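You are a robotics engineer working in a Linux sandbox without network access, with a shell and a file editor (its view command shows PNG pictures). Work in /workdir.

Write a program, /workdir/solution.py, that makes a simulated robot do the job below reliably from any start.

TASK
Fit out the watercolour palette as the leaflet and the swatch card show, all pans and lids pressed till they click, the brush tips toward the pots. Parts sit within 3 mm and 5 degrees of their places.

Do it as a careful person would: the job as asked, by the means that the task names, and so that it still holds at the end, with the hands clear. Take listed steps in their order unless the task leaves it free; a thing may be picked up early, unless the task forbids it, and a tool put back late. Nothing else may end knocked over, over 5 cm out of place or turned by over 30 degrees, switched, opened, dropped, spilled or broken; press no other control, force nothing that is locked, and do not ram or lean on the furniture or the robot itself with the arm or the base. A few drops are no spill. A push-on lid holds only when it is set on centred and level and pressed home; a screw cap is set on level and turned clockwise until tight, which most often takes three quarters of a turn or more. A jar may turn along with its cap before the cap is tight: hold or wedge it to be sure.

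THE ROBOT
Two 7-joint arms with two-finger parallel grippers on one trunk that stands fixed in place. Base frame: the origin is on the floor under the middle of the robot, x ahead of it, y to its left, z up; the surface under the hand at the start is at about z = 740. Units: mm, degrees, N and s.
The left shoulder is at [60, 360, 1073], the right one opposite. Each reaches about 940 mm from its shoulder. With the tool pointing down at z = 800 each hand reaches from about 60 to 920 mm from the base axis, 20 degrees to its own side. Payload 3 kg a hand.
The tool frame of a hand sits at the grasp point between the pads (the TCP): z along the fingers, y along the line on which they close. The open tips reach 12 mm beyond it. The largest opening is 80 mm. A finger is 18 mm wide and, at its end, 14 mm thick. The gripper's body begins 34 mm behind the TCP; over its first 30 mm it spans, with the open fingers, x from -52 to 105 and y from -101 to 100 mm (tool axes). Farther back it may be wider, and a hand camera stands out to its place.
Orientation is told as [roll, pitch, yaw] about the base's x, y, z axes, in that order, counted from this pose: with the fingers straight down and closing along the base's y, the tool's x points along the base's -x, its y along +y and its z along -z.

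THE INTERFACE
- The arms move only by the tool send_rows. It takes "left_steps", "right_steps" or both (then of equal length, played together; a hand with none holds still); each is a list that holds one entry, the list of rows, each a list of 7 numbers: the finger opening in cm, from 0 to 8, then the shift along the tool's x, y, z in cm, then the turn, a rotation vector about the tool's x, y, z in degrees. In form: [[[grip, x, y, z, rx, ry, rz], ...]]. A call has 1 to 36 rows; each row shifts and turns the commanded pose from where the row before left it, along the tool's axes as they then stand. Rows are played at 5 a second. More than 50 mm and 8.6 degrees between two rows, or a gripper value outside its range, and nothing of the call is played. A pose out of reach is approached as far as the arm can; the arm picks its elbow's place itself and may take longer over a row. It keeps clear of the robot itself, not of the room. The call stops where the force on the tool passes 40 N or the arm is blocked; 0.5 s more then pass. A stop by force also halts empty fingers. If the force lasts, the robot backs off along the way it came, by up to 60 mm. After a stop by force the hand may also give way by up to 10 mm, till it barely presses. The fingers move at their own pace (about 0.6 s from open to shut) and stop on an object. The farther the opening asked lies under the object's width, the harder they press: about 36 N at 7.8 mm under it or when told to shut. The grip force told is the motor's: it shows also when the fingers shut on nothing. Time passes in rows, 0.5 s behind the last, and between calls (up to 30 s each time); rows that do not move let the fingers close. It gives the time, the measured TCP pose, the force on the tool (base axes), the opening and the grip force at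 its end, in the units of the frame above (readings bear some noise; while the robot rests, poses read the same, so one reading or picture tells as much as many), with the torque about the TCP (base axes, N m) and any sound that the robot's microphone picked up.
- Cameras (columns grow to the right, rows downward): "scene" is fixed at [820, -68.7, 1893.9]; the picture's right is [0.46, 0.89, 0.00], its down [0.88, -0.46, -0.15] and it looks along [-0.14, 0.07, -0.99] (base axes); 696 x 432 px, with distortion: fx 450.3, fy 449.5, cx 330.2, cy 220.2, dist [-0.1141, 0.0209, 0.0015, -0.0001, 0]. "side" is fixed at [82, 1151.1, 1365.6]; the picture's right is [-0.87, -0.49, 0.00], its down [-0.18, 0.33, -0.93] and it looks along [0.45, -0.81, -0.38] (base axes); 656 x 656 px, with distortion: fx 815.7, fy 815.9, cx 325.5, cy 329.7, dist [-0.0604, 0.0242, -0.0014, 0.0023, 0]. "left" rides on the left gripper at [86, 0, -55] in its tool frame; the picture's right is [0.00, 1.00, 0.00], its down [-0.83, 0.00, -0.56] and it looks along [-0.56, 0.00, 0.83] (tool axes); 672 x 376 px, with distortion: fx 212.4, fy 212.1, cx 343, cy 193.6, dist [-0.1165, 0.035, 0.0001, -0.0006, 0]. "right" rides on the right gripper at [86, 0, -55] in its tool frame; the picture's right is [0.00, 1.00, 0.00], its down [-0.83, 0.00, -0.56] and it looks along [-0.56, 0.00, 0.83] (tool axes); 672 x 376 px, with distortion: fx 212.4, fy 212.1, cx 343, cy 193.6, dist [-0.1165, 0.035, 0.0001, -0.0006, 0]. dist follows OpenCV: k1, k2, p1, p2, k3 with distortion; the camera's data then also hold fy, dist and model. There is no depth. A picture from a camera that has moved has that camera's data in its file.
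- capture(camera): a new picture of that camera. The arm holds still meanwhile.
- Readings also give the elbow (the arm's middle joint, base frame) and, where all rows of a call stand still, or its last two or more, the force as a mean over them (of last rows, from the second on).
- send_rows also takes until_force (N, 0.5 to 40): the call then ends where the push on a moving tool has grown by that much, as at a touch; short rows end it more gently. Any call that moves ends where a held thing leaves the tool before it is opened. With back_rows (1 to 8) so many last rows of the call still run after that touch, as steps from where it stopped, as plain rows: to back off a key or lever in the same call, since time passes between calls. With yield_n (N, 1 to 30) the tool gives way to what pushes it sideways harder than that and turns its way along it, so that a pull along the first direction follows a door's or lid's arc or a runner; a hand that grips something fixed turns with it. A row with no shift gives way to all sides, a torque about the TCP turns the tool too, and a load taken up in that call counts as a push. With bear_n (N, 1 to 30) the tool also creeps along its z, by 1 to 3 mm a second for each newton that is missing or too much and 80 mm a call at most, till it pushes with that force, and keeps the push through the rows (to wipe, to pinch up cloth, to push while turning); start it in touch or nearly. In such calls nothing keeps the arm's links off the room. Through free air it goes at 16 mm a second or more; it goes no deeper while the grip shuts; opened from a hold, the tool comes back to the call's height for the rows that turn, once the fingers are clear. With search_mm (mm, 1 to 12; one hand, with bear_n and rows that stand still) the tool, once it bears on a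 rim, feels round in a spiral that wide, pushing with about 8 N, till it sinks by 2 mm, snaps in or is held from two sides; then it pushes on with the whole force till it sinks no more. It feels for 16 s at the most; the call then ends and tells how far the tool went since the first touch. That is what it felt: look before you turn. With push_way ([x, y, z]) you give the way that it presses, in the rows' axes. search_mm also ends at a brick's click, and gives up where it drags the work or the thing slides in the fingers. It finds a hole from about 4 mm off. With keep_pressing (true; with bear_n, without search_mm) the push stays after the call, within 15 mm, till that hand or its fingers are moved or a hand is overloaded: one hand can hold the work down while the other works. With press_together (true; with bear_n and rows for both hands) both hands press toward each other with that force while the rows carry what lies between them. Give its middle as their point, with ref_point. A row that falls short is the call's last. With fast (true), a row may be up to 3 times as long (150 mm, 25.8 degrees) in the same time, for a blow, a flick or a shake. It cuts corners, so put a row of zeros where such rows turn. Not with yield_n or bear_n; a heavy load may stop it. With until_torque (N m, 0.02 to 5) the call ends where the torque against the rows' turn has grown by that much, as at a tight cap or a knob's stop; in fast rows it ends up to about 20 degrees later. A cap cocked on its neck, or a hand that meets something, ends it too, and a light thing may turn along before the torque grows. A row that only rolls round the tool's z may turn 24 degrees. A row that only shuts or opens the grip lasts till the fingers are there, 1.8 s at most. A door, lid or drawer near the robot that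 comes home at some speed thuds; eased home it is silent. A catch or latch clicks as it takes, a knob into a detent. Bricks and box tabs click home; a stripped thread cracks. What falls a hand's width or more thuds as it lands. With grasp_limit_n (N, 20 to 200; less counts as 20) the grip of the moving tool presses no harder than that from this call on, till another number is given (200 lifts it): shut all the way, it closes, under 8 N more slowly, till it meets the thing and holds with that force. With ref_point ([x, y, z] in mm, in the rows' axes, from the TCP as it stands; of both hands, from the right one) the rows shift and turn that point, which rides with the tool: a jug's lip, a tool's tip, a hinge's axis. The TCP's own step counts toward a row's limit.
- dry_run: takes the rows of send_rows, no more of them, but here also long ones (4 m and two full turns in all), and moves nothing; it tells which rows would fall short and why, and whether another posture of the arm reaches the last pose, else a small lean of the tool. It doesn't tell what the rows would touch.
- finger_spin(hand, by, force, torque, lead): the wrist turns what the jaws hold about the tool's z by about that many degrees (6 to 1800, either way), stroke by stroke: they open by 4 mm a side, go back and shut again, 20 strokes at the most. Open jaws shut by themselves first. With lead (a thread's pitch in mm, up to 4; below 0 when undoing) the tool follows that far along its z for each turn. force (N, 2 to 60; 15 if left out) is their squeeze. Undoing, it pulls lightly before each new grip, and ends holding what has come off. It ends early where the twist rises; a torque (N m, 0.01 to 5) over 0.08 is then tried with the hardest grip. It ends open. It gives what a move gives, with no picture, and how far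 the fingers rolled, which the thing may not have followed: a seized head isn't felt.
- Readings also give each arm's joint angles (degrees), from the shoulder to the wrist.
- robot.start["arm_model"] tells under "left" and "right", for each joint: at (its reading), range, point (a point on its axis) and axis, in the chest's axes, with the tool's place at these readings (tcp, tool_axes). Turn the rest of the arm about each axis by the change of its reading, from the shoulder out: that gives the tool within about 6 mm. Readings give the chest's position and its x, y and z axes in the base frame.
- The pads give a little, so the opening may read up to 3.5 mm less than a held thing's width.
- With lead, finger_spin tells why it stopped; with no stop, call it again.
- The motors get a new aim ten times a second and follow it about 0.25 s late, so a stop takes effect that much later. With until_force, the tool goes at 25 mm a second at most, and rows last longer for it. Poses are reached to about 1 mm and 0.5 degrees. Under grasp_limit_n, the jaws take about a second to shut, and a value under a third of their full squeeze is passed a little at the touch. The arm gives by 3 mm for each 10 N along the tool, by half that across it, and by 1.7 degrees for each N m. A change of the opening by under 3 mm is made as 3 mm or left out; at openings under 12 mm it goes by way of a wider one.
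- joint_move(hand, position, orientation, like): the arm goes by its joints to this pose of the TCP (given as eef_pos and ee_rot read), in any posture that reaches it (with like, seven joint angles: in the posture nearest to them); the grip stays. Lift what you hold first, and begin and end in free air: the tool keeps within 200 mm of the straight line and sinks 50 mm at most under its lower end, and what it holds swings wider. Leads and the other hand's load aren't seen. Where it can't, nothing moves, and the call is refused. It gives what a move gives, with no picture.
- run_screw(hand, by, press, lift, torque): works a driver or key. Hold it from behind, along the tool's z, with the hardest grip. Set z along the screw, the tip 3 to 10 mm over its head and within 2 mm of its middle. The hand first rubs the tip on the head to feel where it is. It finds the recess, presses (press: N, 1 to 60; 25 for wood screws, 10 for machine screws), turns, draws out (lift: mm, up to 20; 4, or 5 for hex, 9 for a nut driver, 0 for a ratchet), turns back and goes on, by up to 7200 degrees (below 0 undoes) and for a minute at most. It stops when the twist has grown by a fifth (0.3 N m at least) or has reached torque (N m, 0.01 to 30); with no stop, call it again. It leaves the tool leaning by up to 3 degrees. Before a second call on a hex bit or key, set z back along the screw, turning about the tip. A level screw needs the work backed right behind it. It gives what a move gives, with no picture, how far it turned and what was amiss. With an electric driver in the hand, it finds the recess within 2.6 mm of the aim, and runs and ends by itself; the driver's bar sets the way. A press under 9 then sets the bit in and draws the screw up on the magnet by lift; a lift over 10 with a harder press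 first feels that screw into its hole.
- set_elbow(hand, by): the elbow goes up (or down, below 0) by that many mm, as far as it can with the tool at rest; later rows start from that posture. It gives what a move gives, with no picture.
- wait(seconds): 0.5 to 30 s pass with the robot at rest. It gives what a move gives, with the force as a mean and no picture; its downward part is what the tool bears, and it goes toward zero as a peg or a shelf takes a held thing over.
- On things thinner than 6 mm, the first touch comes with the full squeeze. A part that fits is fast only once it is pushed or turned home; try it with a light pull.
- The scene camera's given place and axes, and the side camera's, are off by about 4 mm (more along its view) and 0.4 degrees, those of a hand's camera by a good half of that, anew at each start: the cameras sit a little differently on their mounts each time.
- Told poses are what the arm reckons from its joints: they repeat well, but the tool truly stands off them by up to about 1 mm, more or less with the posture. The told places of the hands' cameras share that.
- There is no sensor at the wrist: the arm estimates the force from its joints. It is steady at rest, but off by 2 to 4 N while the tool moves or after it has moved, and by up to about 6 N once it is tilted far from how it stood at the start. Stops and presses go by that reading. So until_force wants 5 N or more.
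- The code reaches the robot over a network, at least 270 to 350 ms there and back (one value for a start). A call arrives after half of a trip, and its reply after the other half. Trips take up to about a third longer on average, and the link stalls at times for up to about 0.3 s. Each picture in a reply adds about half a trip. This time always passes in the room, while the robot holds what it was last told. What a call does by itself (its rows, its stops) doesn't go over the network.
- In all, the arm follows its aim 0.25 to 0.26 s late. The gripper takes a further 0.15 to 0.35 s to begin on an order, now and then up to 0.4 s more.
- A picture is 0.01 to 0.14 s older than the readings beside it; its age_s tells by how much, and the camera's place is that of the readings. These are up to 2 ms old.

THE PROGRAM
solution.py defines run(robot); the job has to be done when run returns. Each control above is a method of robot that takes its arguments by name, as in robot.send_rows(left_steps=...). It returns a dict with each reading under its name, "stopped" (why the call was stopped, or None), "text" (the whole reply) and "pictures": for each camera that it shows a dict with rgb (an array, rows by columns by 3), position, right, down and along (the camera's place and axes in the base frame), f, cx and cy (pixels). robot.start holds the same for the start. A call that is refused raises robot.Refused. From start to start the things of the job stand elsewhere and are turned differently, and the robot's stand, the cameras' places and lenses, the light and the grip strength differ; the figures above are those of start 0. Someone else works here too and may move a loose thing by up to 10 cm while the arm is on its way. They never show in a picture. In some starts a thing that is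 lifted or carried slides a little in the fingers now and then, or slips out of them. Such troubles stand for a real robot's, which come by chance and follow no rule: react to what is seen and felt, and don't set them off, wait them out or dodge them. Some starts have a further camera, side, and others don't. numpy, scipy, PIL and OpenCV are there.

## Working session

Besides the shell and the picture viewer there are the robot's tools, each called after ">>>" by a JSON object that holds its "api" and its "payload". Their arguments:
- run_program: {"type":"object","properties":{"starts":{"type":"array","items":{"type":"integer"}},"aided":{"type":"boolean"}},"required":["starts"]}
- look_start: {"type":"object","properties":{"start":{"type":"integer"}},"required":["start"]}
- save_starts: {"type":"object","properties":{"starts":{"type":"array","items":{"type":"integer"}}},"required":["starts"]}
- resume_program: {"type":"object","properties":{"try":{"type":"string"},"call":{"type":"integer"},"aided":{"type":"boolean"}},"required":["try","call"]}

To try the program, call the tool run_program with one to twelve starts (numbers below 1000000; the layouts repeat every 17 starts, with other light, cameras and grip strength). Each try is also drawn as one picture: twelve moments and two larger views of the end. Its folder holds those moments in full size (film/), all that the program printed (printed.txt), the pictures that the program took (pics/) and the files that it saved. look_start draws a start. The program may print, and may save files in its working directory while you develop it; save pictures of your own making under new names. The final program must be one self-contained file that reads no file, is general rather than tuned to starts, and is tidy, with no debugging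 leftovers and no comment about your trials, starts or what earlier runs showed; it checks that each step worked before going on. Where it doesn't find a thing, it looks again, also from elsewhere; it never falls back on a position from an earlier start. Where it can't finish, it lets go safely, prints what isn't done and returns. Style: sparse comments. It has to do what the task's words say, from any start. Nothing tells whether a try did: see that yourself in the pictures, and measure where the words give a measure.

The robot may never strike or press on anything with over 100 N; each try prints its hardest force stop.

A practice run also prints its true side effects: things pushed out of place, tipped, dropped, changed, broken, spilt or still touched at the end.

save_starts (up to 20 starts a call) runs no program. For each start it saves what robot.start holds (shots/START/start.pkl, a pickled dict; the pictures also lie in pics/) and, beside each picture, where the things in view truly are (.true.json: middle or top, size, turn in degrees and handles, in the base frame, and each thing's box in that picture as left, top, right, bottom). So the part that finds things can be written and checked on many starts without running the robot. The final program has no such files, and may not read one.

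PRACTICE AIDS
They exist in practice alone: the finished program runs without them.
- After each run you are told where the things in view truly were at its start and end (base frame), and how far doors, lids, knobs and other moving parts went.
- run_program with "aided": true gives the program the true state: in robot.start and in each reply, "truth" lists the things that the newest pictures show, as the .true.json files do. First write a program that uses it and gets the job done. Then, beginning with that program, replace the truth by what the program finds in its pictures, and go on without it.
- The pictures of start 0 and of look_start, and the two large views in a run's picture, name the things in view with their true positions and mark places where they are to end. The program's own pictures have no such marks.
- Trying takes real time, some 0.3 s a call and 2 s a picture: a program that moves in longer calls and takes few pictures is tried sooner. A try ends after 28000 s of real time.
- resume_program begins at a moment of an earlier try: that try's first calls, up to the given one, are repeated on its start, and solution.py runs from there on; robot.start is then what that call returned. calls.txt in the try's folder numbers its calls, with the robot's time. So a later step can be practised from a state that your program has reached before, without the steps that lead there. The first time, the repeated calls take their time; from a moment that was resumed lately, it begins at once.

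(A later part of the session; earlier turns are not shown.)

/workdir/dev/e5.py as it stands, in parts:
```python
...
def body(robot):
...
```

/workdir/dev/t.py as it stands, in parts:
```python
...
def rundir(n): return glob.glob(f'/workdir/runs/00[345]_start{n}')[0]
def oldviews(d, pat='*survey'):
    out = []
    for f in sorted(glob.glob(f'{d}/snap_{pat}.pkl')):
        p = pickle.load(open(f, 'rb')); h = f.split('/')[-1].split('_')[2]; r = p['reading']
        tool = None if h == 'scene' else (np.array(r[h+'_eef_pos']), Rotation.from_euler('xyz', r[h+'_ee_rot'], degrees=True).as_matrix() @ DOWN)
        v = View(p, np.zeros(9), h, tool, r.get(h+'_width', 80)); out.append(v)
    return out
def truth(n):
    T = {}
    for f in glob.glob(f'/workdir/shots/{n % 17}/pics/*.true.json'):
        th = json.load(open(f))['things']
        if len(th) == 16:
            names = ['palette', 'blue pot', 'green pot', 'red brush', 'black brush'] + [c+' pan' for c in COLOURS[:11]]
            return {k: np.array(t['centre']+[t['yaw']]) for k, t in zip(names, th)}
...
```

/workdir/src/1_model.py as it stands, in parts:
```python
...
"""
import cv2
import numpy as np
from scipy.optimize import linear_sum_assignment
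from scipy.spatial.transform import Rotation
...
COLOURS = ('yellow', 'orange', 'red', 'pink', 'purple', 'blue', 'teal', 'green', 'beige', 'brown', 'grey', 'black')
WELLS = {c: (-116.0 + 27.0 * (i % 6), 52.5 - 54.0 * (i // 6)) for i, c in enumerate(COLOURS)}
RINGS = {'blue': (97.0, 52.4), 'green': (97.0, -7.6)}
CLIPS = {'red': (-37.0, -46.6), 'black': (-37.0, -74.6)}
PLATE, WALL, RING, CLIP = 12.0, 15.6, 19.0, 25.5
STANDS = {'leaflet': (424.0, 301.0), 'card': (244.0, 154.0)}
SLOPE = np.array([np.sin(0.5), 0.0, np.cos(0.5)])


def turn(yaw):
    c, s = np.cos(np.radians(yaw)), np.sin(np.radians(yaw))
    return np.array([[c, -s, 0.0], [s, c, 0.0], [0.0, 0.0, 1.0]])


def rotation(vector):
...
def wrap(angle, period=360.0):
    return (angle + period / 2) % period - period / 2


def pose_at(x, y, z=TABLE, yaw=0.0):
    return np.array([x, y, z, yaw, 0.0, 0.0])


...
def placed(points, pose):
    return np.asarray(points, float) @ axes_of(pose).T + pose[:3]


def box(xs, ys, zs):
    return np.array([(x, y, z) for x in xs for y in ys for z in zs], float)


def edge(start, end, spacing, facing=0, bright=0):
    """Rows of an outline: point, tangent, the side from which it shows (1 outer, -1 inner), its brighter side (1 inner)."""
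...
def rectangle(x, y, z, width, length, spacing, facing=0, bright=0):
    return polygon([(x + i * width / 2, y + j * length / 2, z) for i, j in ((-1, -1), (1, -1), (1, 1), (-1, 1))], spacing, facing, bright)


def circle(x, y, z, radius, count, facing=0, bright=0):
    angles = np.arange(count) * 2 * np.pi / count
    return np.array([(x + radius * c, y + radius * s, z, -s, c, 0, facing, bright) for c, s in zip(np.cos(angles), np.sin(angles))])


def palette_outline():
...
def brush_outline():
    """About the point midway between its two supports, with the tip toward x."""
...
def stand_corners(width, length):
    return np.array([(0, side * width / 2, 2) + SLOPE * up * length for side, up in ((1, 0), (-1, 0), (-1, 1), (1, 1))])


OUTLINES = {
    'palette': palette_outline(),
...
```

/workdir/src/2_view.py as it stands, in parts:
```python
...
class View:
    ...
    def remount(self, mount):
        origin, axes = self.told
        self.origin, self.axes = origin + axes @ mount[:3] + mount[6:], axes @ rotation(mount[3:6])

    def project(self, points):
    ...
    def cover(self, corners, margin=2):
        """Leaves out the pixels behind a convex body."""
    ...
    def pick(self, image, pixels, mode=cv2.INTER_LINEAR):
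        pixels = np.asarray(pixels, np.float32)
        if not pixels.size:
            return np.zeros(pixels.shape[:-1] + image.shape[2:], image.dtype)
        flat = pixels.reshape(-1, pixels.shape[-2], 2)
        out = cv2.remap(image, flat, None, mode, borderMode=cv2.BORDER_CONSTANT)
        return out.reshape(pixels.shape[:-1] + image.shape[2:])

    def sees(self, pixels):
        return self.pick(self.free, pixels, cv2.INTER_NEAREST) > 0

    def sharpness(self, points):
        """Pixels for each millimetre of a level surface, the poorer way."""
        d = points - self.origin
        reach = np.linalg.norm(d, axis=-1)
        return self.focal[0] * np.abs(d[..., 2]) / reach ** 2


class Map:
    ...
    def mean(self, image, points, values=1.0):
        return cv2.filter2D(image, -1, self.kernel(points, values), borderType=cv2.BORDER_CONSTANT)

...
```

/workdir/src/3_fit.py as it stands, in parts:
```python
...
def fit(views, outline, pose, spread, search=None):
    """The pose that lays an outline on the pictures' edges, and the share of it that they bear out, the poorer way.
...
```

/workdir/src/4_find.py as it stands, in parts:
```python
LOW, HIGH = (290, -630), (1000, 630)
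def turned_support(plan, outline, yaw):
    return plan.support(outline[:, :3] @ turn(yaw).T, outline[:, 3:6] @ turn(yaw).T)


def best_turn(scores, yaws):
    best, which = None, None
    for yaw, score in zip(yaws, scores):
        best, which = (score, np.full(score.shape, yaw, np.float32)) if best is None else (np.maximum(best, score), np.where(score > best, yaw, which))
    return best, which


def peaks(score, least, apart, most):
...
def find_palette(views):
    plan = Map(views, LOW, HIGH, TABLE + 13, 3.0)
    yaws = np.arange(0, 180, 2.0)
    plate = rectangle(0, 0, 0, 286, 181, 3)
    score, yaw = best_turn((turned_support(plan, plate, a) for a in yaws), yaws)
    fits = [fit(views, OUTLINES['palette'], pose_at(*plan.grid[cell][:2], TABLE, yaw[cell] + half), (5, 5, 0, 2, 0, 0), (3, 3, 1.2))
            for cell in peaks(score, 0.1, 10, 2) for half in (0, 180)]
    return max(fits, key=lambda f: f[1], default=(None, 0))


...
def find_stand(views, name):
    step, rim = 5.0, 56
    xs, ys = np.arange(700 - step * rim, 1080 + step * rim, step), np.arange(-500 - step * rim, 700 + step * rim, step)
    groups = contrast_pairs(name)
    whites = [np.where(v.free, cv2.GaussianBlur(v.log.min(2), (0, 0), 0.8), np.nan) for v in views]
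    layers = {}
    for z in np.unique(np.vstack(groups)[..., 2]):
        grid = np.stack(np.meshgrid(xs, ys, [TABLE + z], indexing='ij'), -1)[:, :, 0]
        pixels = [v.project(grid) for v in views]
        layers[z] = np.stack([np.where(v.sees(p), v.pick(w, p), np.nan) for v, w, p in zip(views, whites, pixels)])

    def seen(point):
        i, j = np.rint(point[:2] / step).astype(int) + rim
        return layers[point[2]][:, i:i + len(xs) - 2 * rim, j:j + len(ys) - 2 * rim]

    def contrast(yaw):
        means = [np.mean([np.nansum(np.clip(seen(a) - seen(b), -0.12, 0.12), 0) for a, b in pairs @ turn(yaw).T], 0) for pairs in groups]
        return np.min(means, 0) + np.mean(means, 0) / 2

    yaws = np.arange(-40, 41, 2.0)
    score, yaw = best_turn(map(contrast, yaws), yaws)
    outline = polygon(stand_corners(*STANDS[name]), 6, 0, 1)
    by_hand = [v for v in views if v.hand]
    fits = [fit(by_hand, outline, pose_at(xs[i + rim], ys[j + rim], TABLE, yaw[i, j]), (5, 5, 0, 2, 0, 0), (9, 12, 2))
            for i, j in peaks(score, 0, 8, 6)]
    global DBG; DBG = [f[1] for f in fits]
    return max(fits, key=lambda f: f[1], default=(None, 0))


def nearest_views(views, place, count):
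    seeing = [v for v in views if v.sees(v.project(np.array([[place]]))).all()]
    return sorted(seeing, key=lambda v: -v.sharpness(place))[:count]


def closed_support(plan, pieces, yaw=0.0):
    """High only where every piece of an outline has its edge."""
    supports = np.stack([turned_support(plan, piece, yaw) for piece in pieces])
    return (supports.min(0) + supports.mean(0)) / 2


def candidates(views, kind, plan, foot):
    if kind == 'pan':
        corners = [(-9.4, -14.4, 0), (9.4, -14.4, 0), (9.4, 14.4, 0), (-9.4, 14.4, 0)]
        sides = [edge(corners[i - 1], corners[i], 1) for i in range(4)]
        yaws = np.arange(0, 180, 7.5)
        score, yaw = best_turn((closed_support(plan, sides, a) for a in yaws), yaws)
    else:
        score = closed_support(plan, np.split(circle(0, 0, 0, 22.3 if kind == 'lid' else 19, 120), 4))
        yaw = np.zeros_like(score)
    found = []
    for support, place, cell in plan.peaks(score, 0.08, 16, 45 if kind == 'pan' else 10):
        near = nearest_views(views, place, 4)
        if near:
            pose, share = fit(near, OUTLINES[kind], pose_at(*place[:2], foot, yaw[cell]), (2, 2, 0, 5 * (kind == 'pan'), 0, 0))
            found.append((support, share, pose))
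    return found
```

View /workdir/v/a.png

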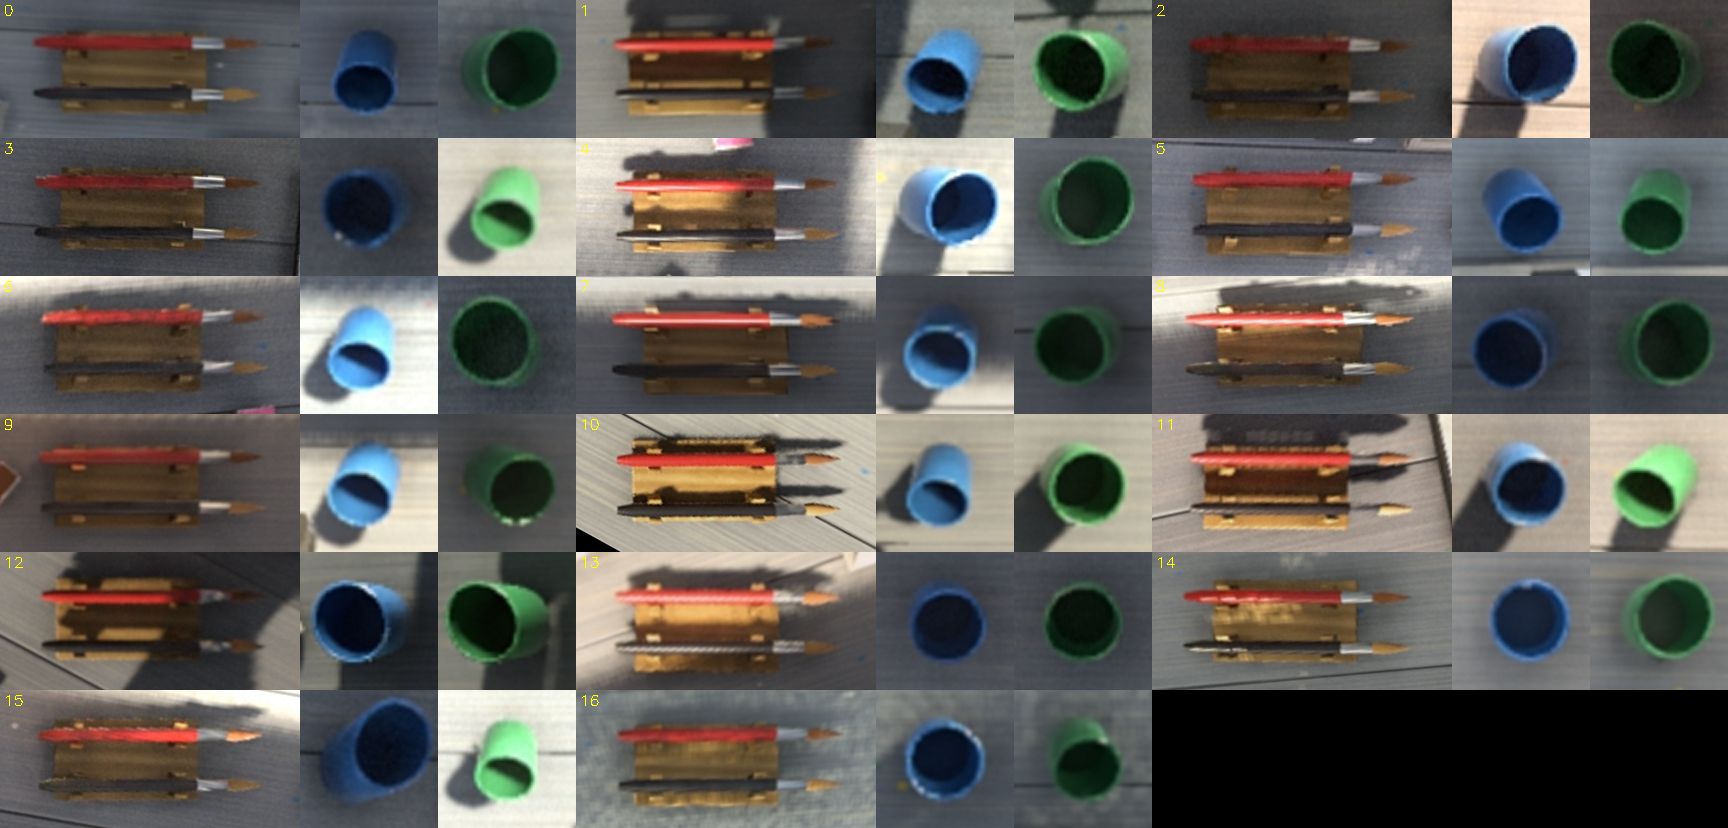

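```bash
cd /workdir; python - <<'E'
import re
s=open('src/1_model.py').read()
s=s.replace('''import cv2
import numpy as np
''','''from dataclasses import dataclass, field
from itertools import product

import cv2
import numpy as np
''')
s=s.replace('''SLOPE = np.array([np.sin(0.5), 0.0, np.cos(0.5)])
''','''SLOPE = np.array([np.sin(0.5), 0.0, np.cos(0.5)])
REST = 13.0

# Logarithms of red, green and blue, against those of a grey table in the same light.
TINTS = dict(zip(COLOURS, np.array([
    (0.62, 0.47, -0.93), (0.62, 0.0, -0.98), (0.44, -0.72, -0.79), (0.6, -0.04, 0.23), (-0.09, -0.59, 0.13), (-0.7, -0.39, 0.32),
    (-0.85, 0.12, 0.07), (-0.48, 0.12, -0.73), (0.45, 0.26, -0.11), (-0.08, -0.45, -0.76), (0.02, 0.02, 0.04), (-0.69, -0.73, -0.77)])))
''')
i=s.index('OUTLINES = {')
s=s[:i]+'''@dataclass(eq=False)
class Kind:
    name: str
    places: dict
    outline: np.ndarray
    body: np.ndarray      # corners of its hull
    patch: np.ndarray     # points that show its colour
    around: np.ndarray    # points of the table beside it
    period: float         # it looks the same when turned by this much
    grip: float           # the TCP's height over its foot
    seat: float           # its foot's height over the table, in its place
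    rim: float            # the height of the rim that it is lowered into
    press: float
    clicks: bool

    @property
    def height(self):
        return self.body[:, 2].max()


def rings(z, *radii):
    return np.vstack([circle(0, 0, z, radius, 24)[:, :3] for radius in radii])


PALETTE = palette_outline()
PAN = Kind(
    'pan', WELLS,
    np.vstack([rectangle(0, 0, 12, 18, 28.1, 1.2, -1), rectangle(0, 0, 9.8, 18, 28.1, 1.2, 1), rectangle(0, 0, 0, 19, 29, 2.5, 1)]),
    box((-10, 10), (-15, 15), (0, 12)), box(range(-5, 6, 2), range(-9, 10, 2), (12,)), rings(0, 26, 32),
    period=180, grip=17.5, seat=12, rim=WALL, press=22, clicks=True)
POT = Kind(
    'pot', RINGS,
    np.vstack([circle(0, 0, 38.2, 20, 80, -1), circle(0, 0, 38.2, 18.2, 80, 1), circle(0, 0, 0, 19.6, 30, 1)]),
    np.vstack([rings(0, 20), rings(38, 20)]), rings(30, 12, 17), rings(0, 45, 52),
    period=15, grip=28, seat=11, rim=RING, press=10, clicks=False)
LID = Kind(
    'lid', RINGS,
    np.vstack([circle(0, 0, 12.5, 22.3, 90), circle(0, 0, 0, 21.7, 50, 1)]),
    np.vstack([rings(0, 22.3), rings(12.5, 22.3)]), rings(12.5, 8, 15), rings(0, 34, 40),
    period=15, grip=15, seat=41, rim=49, press=20, clicks=True)
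BRUSH = Kind(
    'brush', CLIPS, brush_outline(),
    box((-72.4, 106.5), (-5, 5), (0, 10)), box(range(-55, 50, 5), (-2, 2), (9,)), box(range(70, 125, 5), (-16, 16), (-REST,)),
    period=360, grip=12, seat=18, rim=CLIP, press=10, clicks=False)
KINDS = (PAN, POT, LID, BRUSH)


@dataclass(eq=False)
class Part:
    kind: Kind
    pose: np.ndarray
    share: float = 0.0    # of its outline that the pictures bear out
    colour: str = None
    looks: list = field(default_factory=list)    # for each picture: its weight, and how badly each colour fits
    inspected: bool = False
    done: bool = False

    @property
    def name(self):
        return f'{self.colour} {self.kind.name}'

    def hull(self):
        return placed(self.kind.body, self.pose)

    def misfits(self):
        return sum(weight * costs for weight, costs in self.looks) / sum(weight for weight, _ in self.looks)
'''
open('src/1_model.py','w').write(s)
for f in ('src/3_fit.py','src/4_find.py'):
    s=open(f).read().replace("OUTLINES['palette']","PALETTE").replace("    global DBG; DBG = [f[1] for f in fits]\n","")
    if '4_' in f:
        s=s[:s.index('def closed_support')]+'''def closed_support(plan, pieces, yaw=0.0):
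    """High only where every piece of an outline has its edge."""
    supports = np.stack([turned_support(plan, piece, yaw) for piece in pieces])
    return (supports.min(0) + supports.mean(0)) / 2


def brush_support(plan, yaw):
    """Two long edges that lead to a tip browner than what is round it."""
    brown = plan.colour[..., 0] - plan.colour[..., 2]
    tip, *others = (plan.mean(brown, box(range(start, start + 15, 2), (y,), (0,)) @ turn(yaw).T)
                    for start, y in ((83, 0), (83, 11), (83, -11), (59, 0)))
    sides = closed_support(plan, [edge((-65, y, 0), (95, y, 0), 2) for y in (-5, 5)], yaw)
    return np.minimum(sides, 2 * (tip - np.max(others, 0)))


def candidates(views, kind, low, high, foot):
    plan = Map(views, low, high, foot + (5 if kind is BRUSH else kind.height), 2.0 if kind is BRUSH else 1.0)
    if kind is BRUSH:
        yaws = np.arange(0, 360, 4.0)
        scores = (brush_support(plan, yaw) for yaw in yaws)
    elif kind is PAN:
        corners = [(-9.4, -14.4, 0), (9.4, -14.4, 0), (9.4, 14.4, 0), (-9.4, 14.4, 0)]
        yaws = np.arange(0, 180, 7.5)
        scores = (closed_support(plan, [edge(corners[i - 1], corners[i], 1) for i in range(4)], yaw) for yaw in yaws)
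    else:
        yaws, scores = [0.0], [closed_support(plan, np.split(circle(0, 0, 0, 22.3 if kind is LID else 19, 120), 4))]
    score, yaw = best_turn(scores, yaws)
    return [(pose_at(*plan.grid[cell][:2], foot, yaw[cell]), score[cell]) for cell in peaks(score, 0.08, 10, 60 if kind is PAN else 12)]


def note_colour(part, view):
    """Weighs the part's tint against each colour, allowing for shade and for colours washed out by the sun."""
    patch, around = (view.project(placed(points, part.pose)) for points in (part.kind.patch, part.kind.around))
    patch, around = patch[view.sees(patch)], around[view.sees(around)]
    if len(patch) < 12 or len(around) < 8:
        return
    colour, table = np.median(view.pick(view.image, patch), 0), view.pick(view.log, around)
    uneven, glare = table.mean(1).std(), np.clip((colour.max() - 150) / 80, 0, 1)
    tints, wash = np.array([TINTS[c] for c in part.kind.places])[:, None], np.geomspace(0.1, 1.4, 30)[:, None]
    off = np.log(colour + 14) - np.median(table, 0) - wash * (tints + 0.5 * (1 - wash) * (tints.max(2, keepdims=True) > 0.3))
    misfit = (3 * off.var(2) / (0.05 + 0.15 * uneven + 0.04 * glare) ** 2 + 2 * np.log1p((off.mean(2) / (0.1 + uneven)) ** 2)
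              + (np.log(wash[:, 0]) / (0.2 + 0.8 * glare)) ** 2)
    part.looks.append((min(view.sharpness(part.pose[:3]), 1.0), 3 * np.log1p(misfit.min(1) / 3)))


def overlap(part, other):
    return cv2.intersectConvexConvex(*(cv2.convexHull(p.hull()[:, :2].astype(np.float32)) for p in (part, other)))[0]


def sightings(views, kind, low, high, foot):
    found = []
    for pose, support in candidates(views, kind, low, high, foot):
        near = nearest_views(views, pose[:3], 4)
        if near:
            turning = {PAN: 5, BRUSH: 2}.get(kind, 0)
            pose, share = fit(near, kind.outline, pose, (2, 2, 0, turning, 0, 0), (8 if kind is BRUSH else 3, 3, turning / 2))
            part = Part(kind, pose, share)
            part.support = support
            for view in near:
                note_colour(part, view)
            if part.looks:
                found.append(part)
    return found
'''
    open(f,'w').write(s)
E
cat > /tmp/a.py <<'E'
exec(open('/workdir/dev/t.py').read())
T=pickle.load(open('dev/truth.pkl','rb')); C=pickle.load(open('dev/cal.pkl','rb')); S=pickle.load(open('dev/stands.pkl','rb'))
for n in range(17):
    vs=oldviews(rundir(n))
    for v in vs:
        v.remount(C[n][1][v.hand])
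        for k in STANDS: v.cover(placed(stand_corners(*STANDS[k]),S[n][k]))
        v.cover(placed(box((-145,145),(-92,92),(0,12)),C[n][0]))
    t=time.time(); F=sightings(vs,BRUSH,LOW,HIGH,753); t=time.time()-t
    print(n,'%.1f s'%t)
    for p in F[:5]:
        c=min(('red','black'),key=lambda c:np.linalg.norm(T[n][c+' brush'][:2]-p.pose[:2])); tr=T[n][c+' brush']
        d=turn(p.pose[3]).T@(tr[:3]-p.pose[:3])
        print('   %.2f %.2f'%(p.support,p.share),p.misfits(),c,d[:2],'%.1f'%wrap(tr[3]-p.pose[3]))
E
python /tmp/a.py
```

```text
0 8.6 s
   0.72 0.61 [ 2.21 10.64] red [19.26 -0.45] 0.1
   0.72 0.53 [8.72 0.7 ] black [19.41  0.21] 0.3
   0.44 0.07 [7.3  2.74] black [23.35  1.26] 173.8
   0.41 0.25 [11.3   7.93] red [87.36  0.67] 179.4
   0.38 0.34 [7.85 4.46] black [21.   12.97] -10.5
1 8.5 s
   0.74 0.48 [ 3.19 10.19] red [18.07 -0.51] -0.1
   0.72 0.52 [8.01 4.09] black [18.97  0.16] -0.7
   0.48 0.04 [6.58 1.69] black [60.06  5.99] 7.3
   0.45 0.19 [7.17 0.94] black [11.9   1.79] 170.8
   0.39 0.15 [8.3  2.01] black [69.13 -8.72] 171.1
2 8.6 s
   0.69 0.46 [ 3.22 10.86] red [18.14  0.54] 0.7
   0.66 0.40 [8.62 1.2 ] black [19.16  1.95] 0.4
   0.39 0.36 [8.29 5.16] black [21.76 15.23] -12.6
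   0.38 0.20 [6.52 4.51] black [185.88 460.76] -77.9
   0.37 0.15 [7.32 3.39] black [24.48  1.06] 174.6
3 8.7 s
   0.69 0.65 [8.9  0.79] black [19.71  0.73] -0.0
   0.67 0.64 [3.14 9.47] red [18.92  0.68] 0.2
   0.48 0.19 [7.99 3.48] red [-80.76 -64.69] 7.9
   0.43 0.32 [7.73 3.81] black [23.1  -4.88] 174.8
   0.42 0.17 [6.12 3.24] black [289.78 279.05] -5.4
4 8.4 s
   0.68 0.46 [8.29 3.18] black [17.84  2.79] -0.7
   0.63 0.49 [3.1  9.52] red [17.36  0.27] 1.3
   0.44 0.27 [7.7  1.02] black [23.43  0.72] 168.2
   0.44 0.24 [7.68 3.44] black [48.65  5.52] 6.2
   0.43 0.16 [8.85 4.99] black [708.25 -53.37] -178.1
5 7.9 s
   0.75 0.41 [8.12 0.48] black [17.69 -1.9 ] -0.6
   0.73 0.42 [ 2.87 10.47] red [18.09 -3.17] 0.6
   0.46 0.40 [7.87 4.77] black [19.26 13.94] -12.4
   0.39 0.09 [7.06 2.62] black [36.22  2.38] 173.2
   0.39 0.13 [11.44  8.67] red [72.88 -4.64] 11.2
6 7.9 s
   0.72 0.50 [ 3.11 10.11] red [15.83 -2.75] 0.5
   0.63 0.64 [8.64 1.85] black [15.81 -1.05] -0.6
   0.59 0.21 [9.58 6.83] red [139.58   2.22] 4.2
   0.56 0.21 [7.35 3.79] red [20.9  20.84] 165.2
   0.55 0.18 [7.67 3.98] red [32.46 18.51] 164.8
7 8.4 s
   0.77 0.44 [2.5  8.02] red [17.75 -0.05] 0.6
   0.66 0.09 [6.65 2.78] red [176.84  -7.23] 0.1
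   0.66 0.18 [9.34 6.22] red [141.11   2.43] 3.5
   0.62 0.48 [8.4  2.02] black [17.82  1.08] -0.1
   0.56 0.29 [9.49 6.11] red [114.17  -3.98] 175.7
8 8.1 s
   0.75 0.38 [2.57 5.91] red [19.6   1.83] -3.6
   0.67 0.50 [8.07 2.29] black [18.96 -0.74] -0.3
   0.51 0.23 [6.26 4.16] red [167.84 -10.02] -7.3
   0.50 0.43 [6.79 2.64] red [19.76 -8.95] 9.6
   0.41 0.03 [5.4 4.7] red [69.49 -0.46] 7.1
9 7.9 s
   0.66 0.44 [ 3.3  10.18] red [19.96 -1.19] 0.7
   0.61 0.38 [8.41 1.7 ] black [16.38  0.43] -0.2
   0.52 0.06 [8.96 3.7 ] red [18.48 22.37] 164.6
   0.47 0.02 [10.5   7.45] red [44.38 15.21] 163.3
   0.45 0.04 [10.35  7.07] red [60.24 14.53] 165.5
10 8.1 s
   0.72 0.50 [1.97 8.85] red [16.89  1.02] -0.5
   0.71 0.59 [8.78 1.07] black [17.44  1.44] -0.5
   0.48 0.03 [5.04 3.17] red [26.68  3.86] 172.9
   0.48 0.06 [6.38 1.56] black [43.22  0.82] 171.0
   0.47 0.18 [5.47 1.22] black [47.56  5.64] 8.8
11 8.1 s
   0.76 0.25 [1.89 7.98] red [18.93  0.99] 0.6
   0.66 0.43 [8.82 0.67] black [19.98  1.64] 0.4
   0.52 0.23 [6.35 4.07] black [14.09 14.13] 161.9
   0.51 0.23 [7.14 1.16] black [34.19  5.72] 163.2
   0.48 0.27 [7.04 7.04] black [  9.66 -14.75] -15.0
12 7.8 s
   0.66 0.56 [ 3.64 11.7 ] red [17.3   0.56] -0.2
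   0.64 0.50 [6.76 3.11] black [15.99 -0.07] -0.1
   0.46 0.05 [9.42 5.6 ] red [27.91  6.61] 173.0
   0.42 0.11 [8.71 4.9 ] black [104.91  10.94] 8.5
   0.40 0.21 [7.61 1.24] black [16.8   0.55] 172.6
13 8.1 s
   0.69 0.54 [8.11 4.06] black [17.12  2.48] -0.5
   0.67 0.34 [1.59 5.22] red [17.79  1.62] 0.6
   0.63 0.14 [6.22 3.48] black [151.97  -5.86] -17.1
   0.62 0.09 [7.41 2.42] red [156.38 -22.33] 164.0
   0.59 0.32 [6.92 4.12] black [132.48  -3.94] -16.2
14 8.2 s
   0.75 0.53 [8.47 0.58] black [21.61  0.87] 0.3
   0.72 0.59 [ 0.86 10.56] red [21.96  0.87] 0.3
   0.48 0.12 [7.92 4.18] black [44.67  9.46] -12.1
   0.45 0.13 [6.52 2.41] black [21.23 -4.55] 171.8
   0.44 0.17 [7.49 1.89] black [51.93  5.14] 8.5
15 8.3 s
   0.79 0.46 [1.85 8.66] red [20.13  0.14] 0.6
   0.68 0.49 [8.72 1.35] black [19.06  0.59] -0.4
   0.64 0.33 [7.54 5.01] red [112.29   0.98] -178.6
   0.60 0.18 [6.44 3.54] red [159.03   9.14] -174.3
   0.58 0.29 [6.8  2.98] red [ 20.84 -12.28] 11.2
16 8.0 s
   0.71 0.43 [ 1.7  10.76] red [15.93  0.93] -0.4
   0.70 0.39 [8.63 0.44] black [17.37  1.47] -0.3
   0.49 0.17 [8.59 3.15] black [40.11 -1.99] 174.5
   0.46 0.08 [11.01  7.87] red [30.46  4.2 ] 171.3
   0.44 0.36 [7.82 6.52] black [17.81 13.73] -10.0
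```

```bash
cd /workdir; python - <<'E'
import json,glob
for n in range(17):
    for f in glob.glob(f'shots/{n}/pics/*.true.json'):
        th=json.load(open(f))['things']
        if len(th)==16:
            print(n,[ (t.get('size')) for t in (th[0],th[1],th[3],th[4],th[5])]); break
print(th[3])
E
```

```text
0 [[290.0, 184.0, 26.0], [40.0, 40.0, 38.0], [178.0, 10.0, 10.0], [178.0, 10.0, 10.0], [20.0, 30.0, 12.0]]
1 [[290.0, 184.0, 26.0], [40.0, 40.0, 38.0], [178.0, 10.0, 10.0], [178.0, 10.0, 10.0], [20.0, 30.0, 12.0]]
2 [[290.0, 184.0, 26.0], [40.0, 40.0, 38.0], [178.0, 10.0, 10.0], [178.0, 10.0, 10.0], [20.0, 30.0, 12.0]]
3 [[290.0, 184.0, 26.0], [40.0, 40.0, 38.0], [178.0, 10.0, 10.0], [178.0, 10.0, 10.0], [20.0, 30.0, 12.0]]
4 [[290.0, 184.0, 26.0], [40.0, 40.0, 38.0], [178.0, 10.0, 10.0], [178.0, 10.0, 10.0], [20.0, 30.0, 12.0]]
5 [[290.0, 184.0, 26.0], [40.0, 40.0, 38.0], [178.0, 10.0, 10.0], [178.0, 10.0, 10.0], [20.0, 30.0, 12.0]]
6 [[290.0, 184.0, 26.0], [40.0, 40.0, 38.0], [178.0, 10.0, 10.0], [178.0, 10.0, 10.0], [20.0, 30.0, 12.0]]
7 [[290.0, 184.0, 26.0], [40.0, 40.0, 38.0], [178.0, 10.0, 10.0], [178.0, 10.0, 10.0], [20.0, 30.0, 12.0]]
8 [[290.0, 184.0, 26.0], [40.0, 40.0, 38.0], [178.0, 10.0, 10.0], [178.0, 10.0, 10.0], [20.0, 30.0, 12.0]]
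9 [[290.0, 184.0, 26.0], [40.0, 40.0, 38.0], [178.0, 10.0, 10.0], [178.0, 10.0, 10.0], [20.0, 30.0, 12.0]]
10 [[290.0, 184.0, 26.0], [40.0, 40.0, 38.0], [178.0, 10.0, 10.0], [178.0, 10.0, 10.0], [20.0, 30.0, 12.0]]
11 [[290.0, 184.0, 26.0], [40.0, 40.0, 38.0], [178.0, 10.0, 10.0], [178.0, 10.0, 10.0], [20.0, 30.0, 12.0]]
12 [[290.0, 184.0, 26.0], [40.0, 40.0, 38.0], [178.0, 10.0, 10.0], [178.0, 10.0, 10.0], [20.0, 30.0, 12.0]]
13 [[290.0, 184.0, 26.0], [40.0, 40.0, 38.0], [178.0, 10.0, 10.0], [178.0, 10.0, 10.0], [20.0, 30.0, 12.0]]
14 [[290.0, 184.0, 26.0], [40.0, 40.0, 38.0], [178.0, 10.0, 10.0], [178.0, 10.0, 10.0], [20.0, 30.0, 12.0]]
15 [[290.0, 184.0, 26.0], [40.0, 40.0, 38.0], [178.0, 10.0, 10.0], [178.0, 10.0, 10.0], [20.0, 30.0, 12.0]]
16 [[290.0, 184.0, 26.0], [40.0, 40.0, 38.0], [178.0, 10.0, 10.0], [178.0, 10.0, 10.0], [20.0, 30.0, 12.0]]
{'name': 'watercolour brush', 'centre': [765.0, 307.0, 758.0], 'size': [178.0, 10.0, 10.0], 'yaw': -95.0, 'tilt': 5, 'foot_top_z': [753.0, 764.0], 'box': [166, 326, 242, 360]}
```

```bash
cd /workdir; cat dev/e5.py; cat runs/009_start0/log.txt | cut -c1-330 | head -70
```

```text
def run(robot):
    log = open('log.txt', 'w'); sys.stdout, old = log, sys.stdout
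    try: body(robot)
    finally: sys.stdout = old; log.close()
def body(robot):
    g = Rig2(robot); h = 'right'
    g.go('left', [400, 520, 950], yawR(0))
    p0, R0 = g.cmd[h]
    for tgt in ([863, -423, 770], [800, -423, 770]):
        r = robot.dry_run(right_steps=[g.rows(p0, R0, np.array(tgt, float), yawR(0), 80, 4000, 700)]); print({k: v for k, v in r.items() if k != 'text'}, r['text'])
    def carry(p, Rp, w, q, Rq, zs, f, wide, zc, way=None):
        g.go(h, [*p[:2], 850], Rp, wide); g.go(h, [*p[:2], p[2]+40], hold=1); g.snap(h, 'pre')
        g.go(h, p, step=15, tag='down'); g.go(h, g=0, hold=2, tag='grip')
        r = g.go(h, [*p[:2], zc], step=20, tag='up')
        if r['stopped']: g.go(h, g=wide); return carry(p, Rp, w, q, Rq, zs, f, wide, zc, way)
        g.snap(h, 'held')
        r = g.go(h, [*q, zc], Rq, step=30)
        assert not r['stopped']
        g.go(h, [*q, zs+22], step=15, tag='hover'); g.snap(h, 'hover')
        g.go(h, [*q, zs+11], step=5, tag='hover'); g.snap(h, 'hover')
        for k in f: g.go(h, hold=8, bear_n=k, yield_n=2, tag=f'bear{k}', **({'push_way': way} if way else {}))
        g.snap(h, 'in'); g.go(h, g=w, hold=1, tag='open'); g.go(h, [*g.cmd[h][0][:2], 840], step=20); g.snap(h, 'after')
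    ring = {'b': (589.88+50.17, 1.43-96.97), 'g': (589.88-7.6, 1.43-96.97)}
    R = yawR(0, 15)
    print('BLUE POT'); carry([863, -422, 768], R, 52, ring['b'], R, 780, (6, 15, 25), 64, 820, [float(v) for v in R.T @ [0, 0, -1]])
    print('GREEN POT'); carry([684, -296, 768], yawR(0), 52, ring['g'], yawR(0), 780, (6, 15, 25), 64, 820)
    print('BLUE LID'); carry([665.7, -451.8, 755], yawR(0), 54, ring['b'], yawR(0), 797, (6, 12, 18, 24, 30), 64, 825)
    print('GREEN LID'); carry([732.3, -100.8, 755], yawR(0), 54, ring['g'], yawR(0), 797, (6, 12, 18, 24, 30), 64, 825)
    g.go(h, [450, -400, 950]); h = 'left'
    for name, c, v in (('RED', (757, 202), -46.7), ('BLACK', (717, 200), -74.7)):
        a = np.radians(-87); p = np.array(c) - 18*np.array([np.cos(a), np.sin(a)])
        print(name); carry([*p, 765], yawR(-87), 15, (590+v-0.5, 38.5), yawR(-90), 768, (6, 12, 18, 25), 24, 810)
    g.go(h, [640, 0, 860], yawR(0, -15), 80); g.snap(h, 'end'); g.go(h, [570, 30, 810], yawR(0, -5), 80); g.snap(h, 'end')
{'stopped': None, 'right hand would fall short': 'row 1 (row 1: the arm is stretched; short by 5.0 mm and 0.0 degrees; no clear posture reaches the last pose from here; it does with the tool turned by [0.0, -30.0, 0.0] degrees about the base axes)', 'pictures': {}} right hand would fall short: row 1 (row 1: the arm is stretched;
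{'stopped': None, 'every row is in reach': '', 'pictures': {}} every row is in reach
BLUE POT
down z 768.6 err [ 0.7 -0.4  0.6] F [0.6, -1.7, -1.5] w 64.0 0.0 [] t 9.1
grip z 768.3 err [ 0.1 -0.1  0. ] F [-0.2, -0.9, -0.5] w 39.4 35.6 [] t 10.9
up z 819.7 err [-0.4  0.2 -0.3] F [0.7, 0.8, -1.4] w 39.4 36.3 [] t 12.3
hover z 801.4 err [-0.2 -0.1 -0.6] F [-0.5, 0.0, -3.0] w 39.4 36.5 [] t 17.8
hover z 790.9 err [-0.   0.3 -0.1] F [-0.4, -0.1, -1.4] w 39.4 35.7 [] t 19.6
bear6 z 783.7 err [ 1.1  0.3 -7.2] F [0.9, -1.1, 4.9] w 39.4 36.4 [] t 22.8
bear15 z 783.3 err [ 0.6 -0.3 -0.4] F [0.0, 0.5, 13.4] w 39.4 35.8 [] t 25.4
bear25 z 777.3 err [ 0.  -0.7 -6. ] F [-0.5, 2.4, 24.0] w 39.4 36.0 [] t 28.0
open z 776.4 err [ 0.6  0.1 -0.9] F [1.6, 0.6, -2.8] w 52.4 0.0 [] t 30.9
GREEN POT
down z 768.4 err [ 0.7 -0.2  0.4] F [0.3, -1.4, -2.5] w 64.3 0.0 [] t 37.8
grip z 768.3 err [ 0.2 -0.4  0.1] F [0.4, -1.0, -2.6] w 39.0 36.1 [] t 39.6
up z 819.6 err [-0.4 -0.2 -0.4] F [0.6, -1.4, -2.9] w 39.0 36.1 [] t 41.1
hover z 801.8 err [ 0.5  0.8 -0.2] F [-0.6, -0.9, -0.7] w 39.0 35.9 [] t 45.2
hover z 790.9 err [ 0.3  0.5 -0.1] F [-0.2, 2.0, -2.4] w 39.0 36.1 [] t 47.1
bear6 z 779.3 err [ -0.8  -1.3 -11.7] F [0.1, -2.3, 3.1] w 39.0 35.9 [] t 50.2
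bear15 z 779.1 err [ 0.3  0.2 -0.2] F [-0.9, -2.4, 13.7] w 39.0 36.1 [] t 52.8
bear25 z 778.9 err [ 0.2  0.3 -0.2] F [-0.6, -1.8, 24.8] w 39.0 35.5 [] t 55.4
open z 778.1 err [ 0.5 -0.5 -0.8] F [-1.0, 0.8, -3.6] w 52.0 0.1 [] t 57.9
BLUE LID
down z 754.9 err [ 0.4  1.1 -0.1] F [1.5, -0.7, -2.6] w 64.0 0.1 [] t 65.8
grip z 754.7 err [ 0.2 -0.1 -0.2] F [1.2, -0.7, -2.4] w 43.9 36.2 [] t 68.2
up z 824.4 err [-0.7  0.2 -0.6] F [-0.3, -1.3, -2.2] w 43.9 36.1 [] t 69.8
hover z 818.7 err [-0.4  0.1 -0.3] F [0.5, 1.3, -2.4] w 43.9 36.1 [] t 74.5
hover z 808.3 err [0.2 0.2 0.3] F [-1.4, -0.8, -2.1] w 43.9 36.4 [] t 76.4
bear6 z 803.3 err [ 0.9  0.6 -4.9] F [0.2, -1.2, 6.3] w 43.9 36.6 [] t 79.5
bear12 z 802.0 err [ 0.4 -0.5 -1.3] F [-1.2, -1.6, 10.9] w 43.9 36.0 [] t 82.1
bear18 z 793.2 err [ 0.2 -0.4 -8.8] F [0.2, -3.7, 17.0] w 43.9 35.5 ['heard: snap'] t 84.7
bear24 z 792.9 err [ 0.3  0.2 -0.3] F [-1.1, -2.7, 23.7] w 43.9 35.8 [] t 87.4
bear30 z 792.7 err [ 0.3  0.1 -0.2] F [-1.7, -1.7, 29.9] w 43.8 35.5 [] t 90.0
open z 793.1 err [-0.2 -0.2  0.4] F [0.8, 0.0, -2.9] w 53.9 0.0 [] t 93.0
GREEN LID
down z 755.4 err [-1.  -0.4  0.4] F [0.1, -0.9, -1.7] w 63.8 0.1 [] t 99.6
grip z 755.1 err [-0.8 -0.2 -0.1] F [0.0, -0.8, -2.4] w 43.6 35.6 [] t 102.2
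up z 824.5 err [ 1.2  0.4 -0.5] F [-0.6, 0.1, -4.1] w 43.6 36.3 [] t 103.8
hover z 819.6 err [-0.2  0.6  0.6] F [1.7, 1.4, -0.9] w 43.6 36.7 [] t 107.4
hover z 808.4 err [-0.5 -0.1  0.4] F [1.8, -0.5, -1.9] w 43.6 35.9 [] t 109.3
bear6 z 795.9 err [ -0.8  -0.  -12.3] F [-0.4, 1.4, 4.9] w 43.6 36.0 [] t 112.4
bear12 z 794.8 err [ 0.6 -0.3 -1.1] F [-0.4, -0.6, 12.3] w 43.6 35.8 ['heard: snap'] t 115.0
bear18 z 794.6 err [ 0.3  0.1 -0.2] F [-1.0, -2.5, 18.4] w 43.6 35.5 [] t 117.6
bear24 z 794.3 err [ 0.2  0.  -0.3] F [-1.3, -0.9, 23.3] w 43.6 36.0 [] t 120.2
bear30 z 792.6 err [ 0.   0.2 -1.7] F [-0.1, -2.1, 30.2] w 43.6 36.0 [] t 122.8
open z 793.1 err [-0.2 -0.1  0.5] F [1.6, -0.9, -0.1] w 53.5 0.0 [] t 125.9
RED
down z 765.1 err [0.3 0.2 0.1] F [0.7, 0.0, 1.2] w 24.4 0.0 [] t 136.5
grip z 765.3 err [0.1 0.  0.2] F [1.2, -0.7, 1.1] w 9.0 36.0 [] t 138.1
up z 809.5 err [-0.4  0.6 -0.5] F [0.4, -0.3, 0.2] w 9.0 36.4 [] t 139.5
hover z 789.9 err [-0.4  0.  -0.1] F [-0.3, 0.2, 1.5] w 9.0 36.5 [] t 144.0
hover z 779.1 err [-0.1  0.   0.1] F [-0.2, 0.4, 0.4] w 9.0 36.6 [] t 145.9
bear6 z 770.2 err [-0.  -0.2 -8.8] F [-0.7, -0.3, 5.5] w 9.0 36.1 [] t 149.0
bear12 z 770.1 err [ 0.4 -0.5 -0.1] F [-0.5, -0.5, 11.6] w 9.0 36.3 [] t 151.6
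bear18 z 769.7 err [ 0.3  0.1 -0.4] F [-1.2, 0.4, 17.7] w 9.0 35.9 [] t 154.2
bear25 z 768.6 err [ 0.1 -0.4 -1.1] F [0.0, -0.5, 20.8] w 9.2 36.6 [] t 156.9
open z 768.6 err [-0.3 -0.2  0. ] F [0.4, -1.4, 0.9] w 15.1 0.1 [] t 159.9
BLACK
down z 765.8 err [0.6 0.1 0.8] F [0.1, -1.6, 2.1] w 24.1 0.0 [] t 167.3
grip z 765.8 err [0.1 0.2 0.4] F [-0.1, -1.6, 1.6] w 9.0 36.2 [] t 169.1
up z 809.6 err [ 0.3  0.4 -0.4] F [1.0, -1.5, -0.4] w 9.0 36.1 [] t 170.5
hover z 788.6 err [ 0.   0.  -1.4] F [0.3, -0.4, 1.6] w 8.8 35.8 [] t 174.8
hover z 778.3 err [-0.2  0.2 -0.7] F [-0.8, -1.0, 2.1] w 8.8 36.2 [] t 176.7
bear6 z 772.0 err [ 0.   0.4 -6.6] F [0.1, -0.9, 5.3] w 8.8 36.1 [] t 179.8
bear12 z 771.4 err [ 0.  -0.2 -0.6] F [-0.6, 0.3, 13.2] w 8.8 36.2 [] t 182.4
bear18 z 771.4 err [ 0.2 -0.1  0. ] F [-1.4, -1.3, 19.0] w 8.8 36.4 [] t 185.0
bear25 z 771.1 err [ 0.2 -0.1 -0.3] F [-1.4, -0.8, 24.9] w 8.8 35.9 [] t 187.6
open z 771.2 err [-0.1  0.1  0.1] F [-0.3, -1.1, 0.6] w 14.8 0.1 [] t 190.1
```

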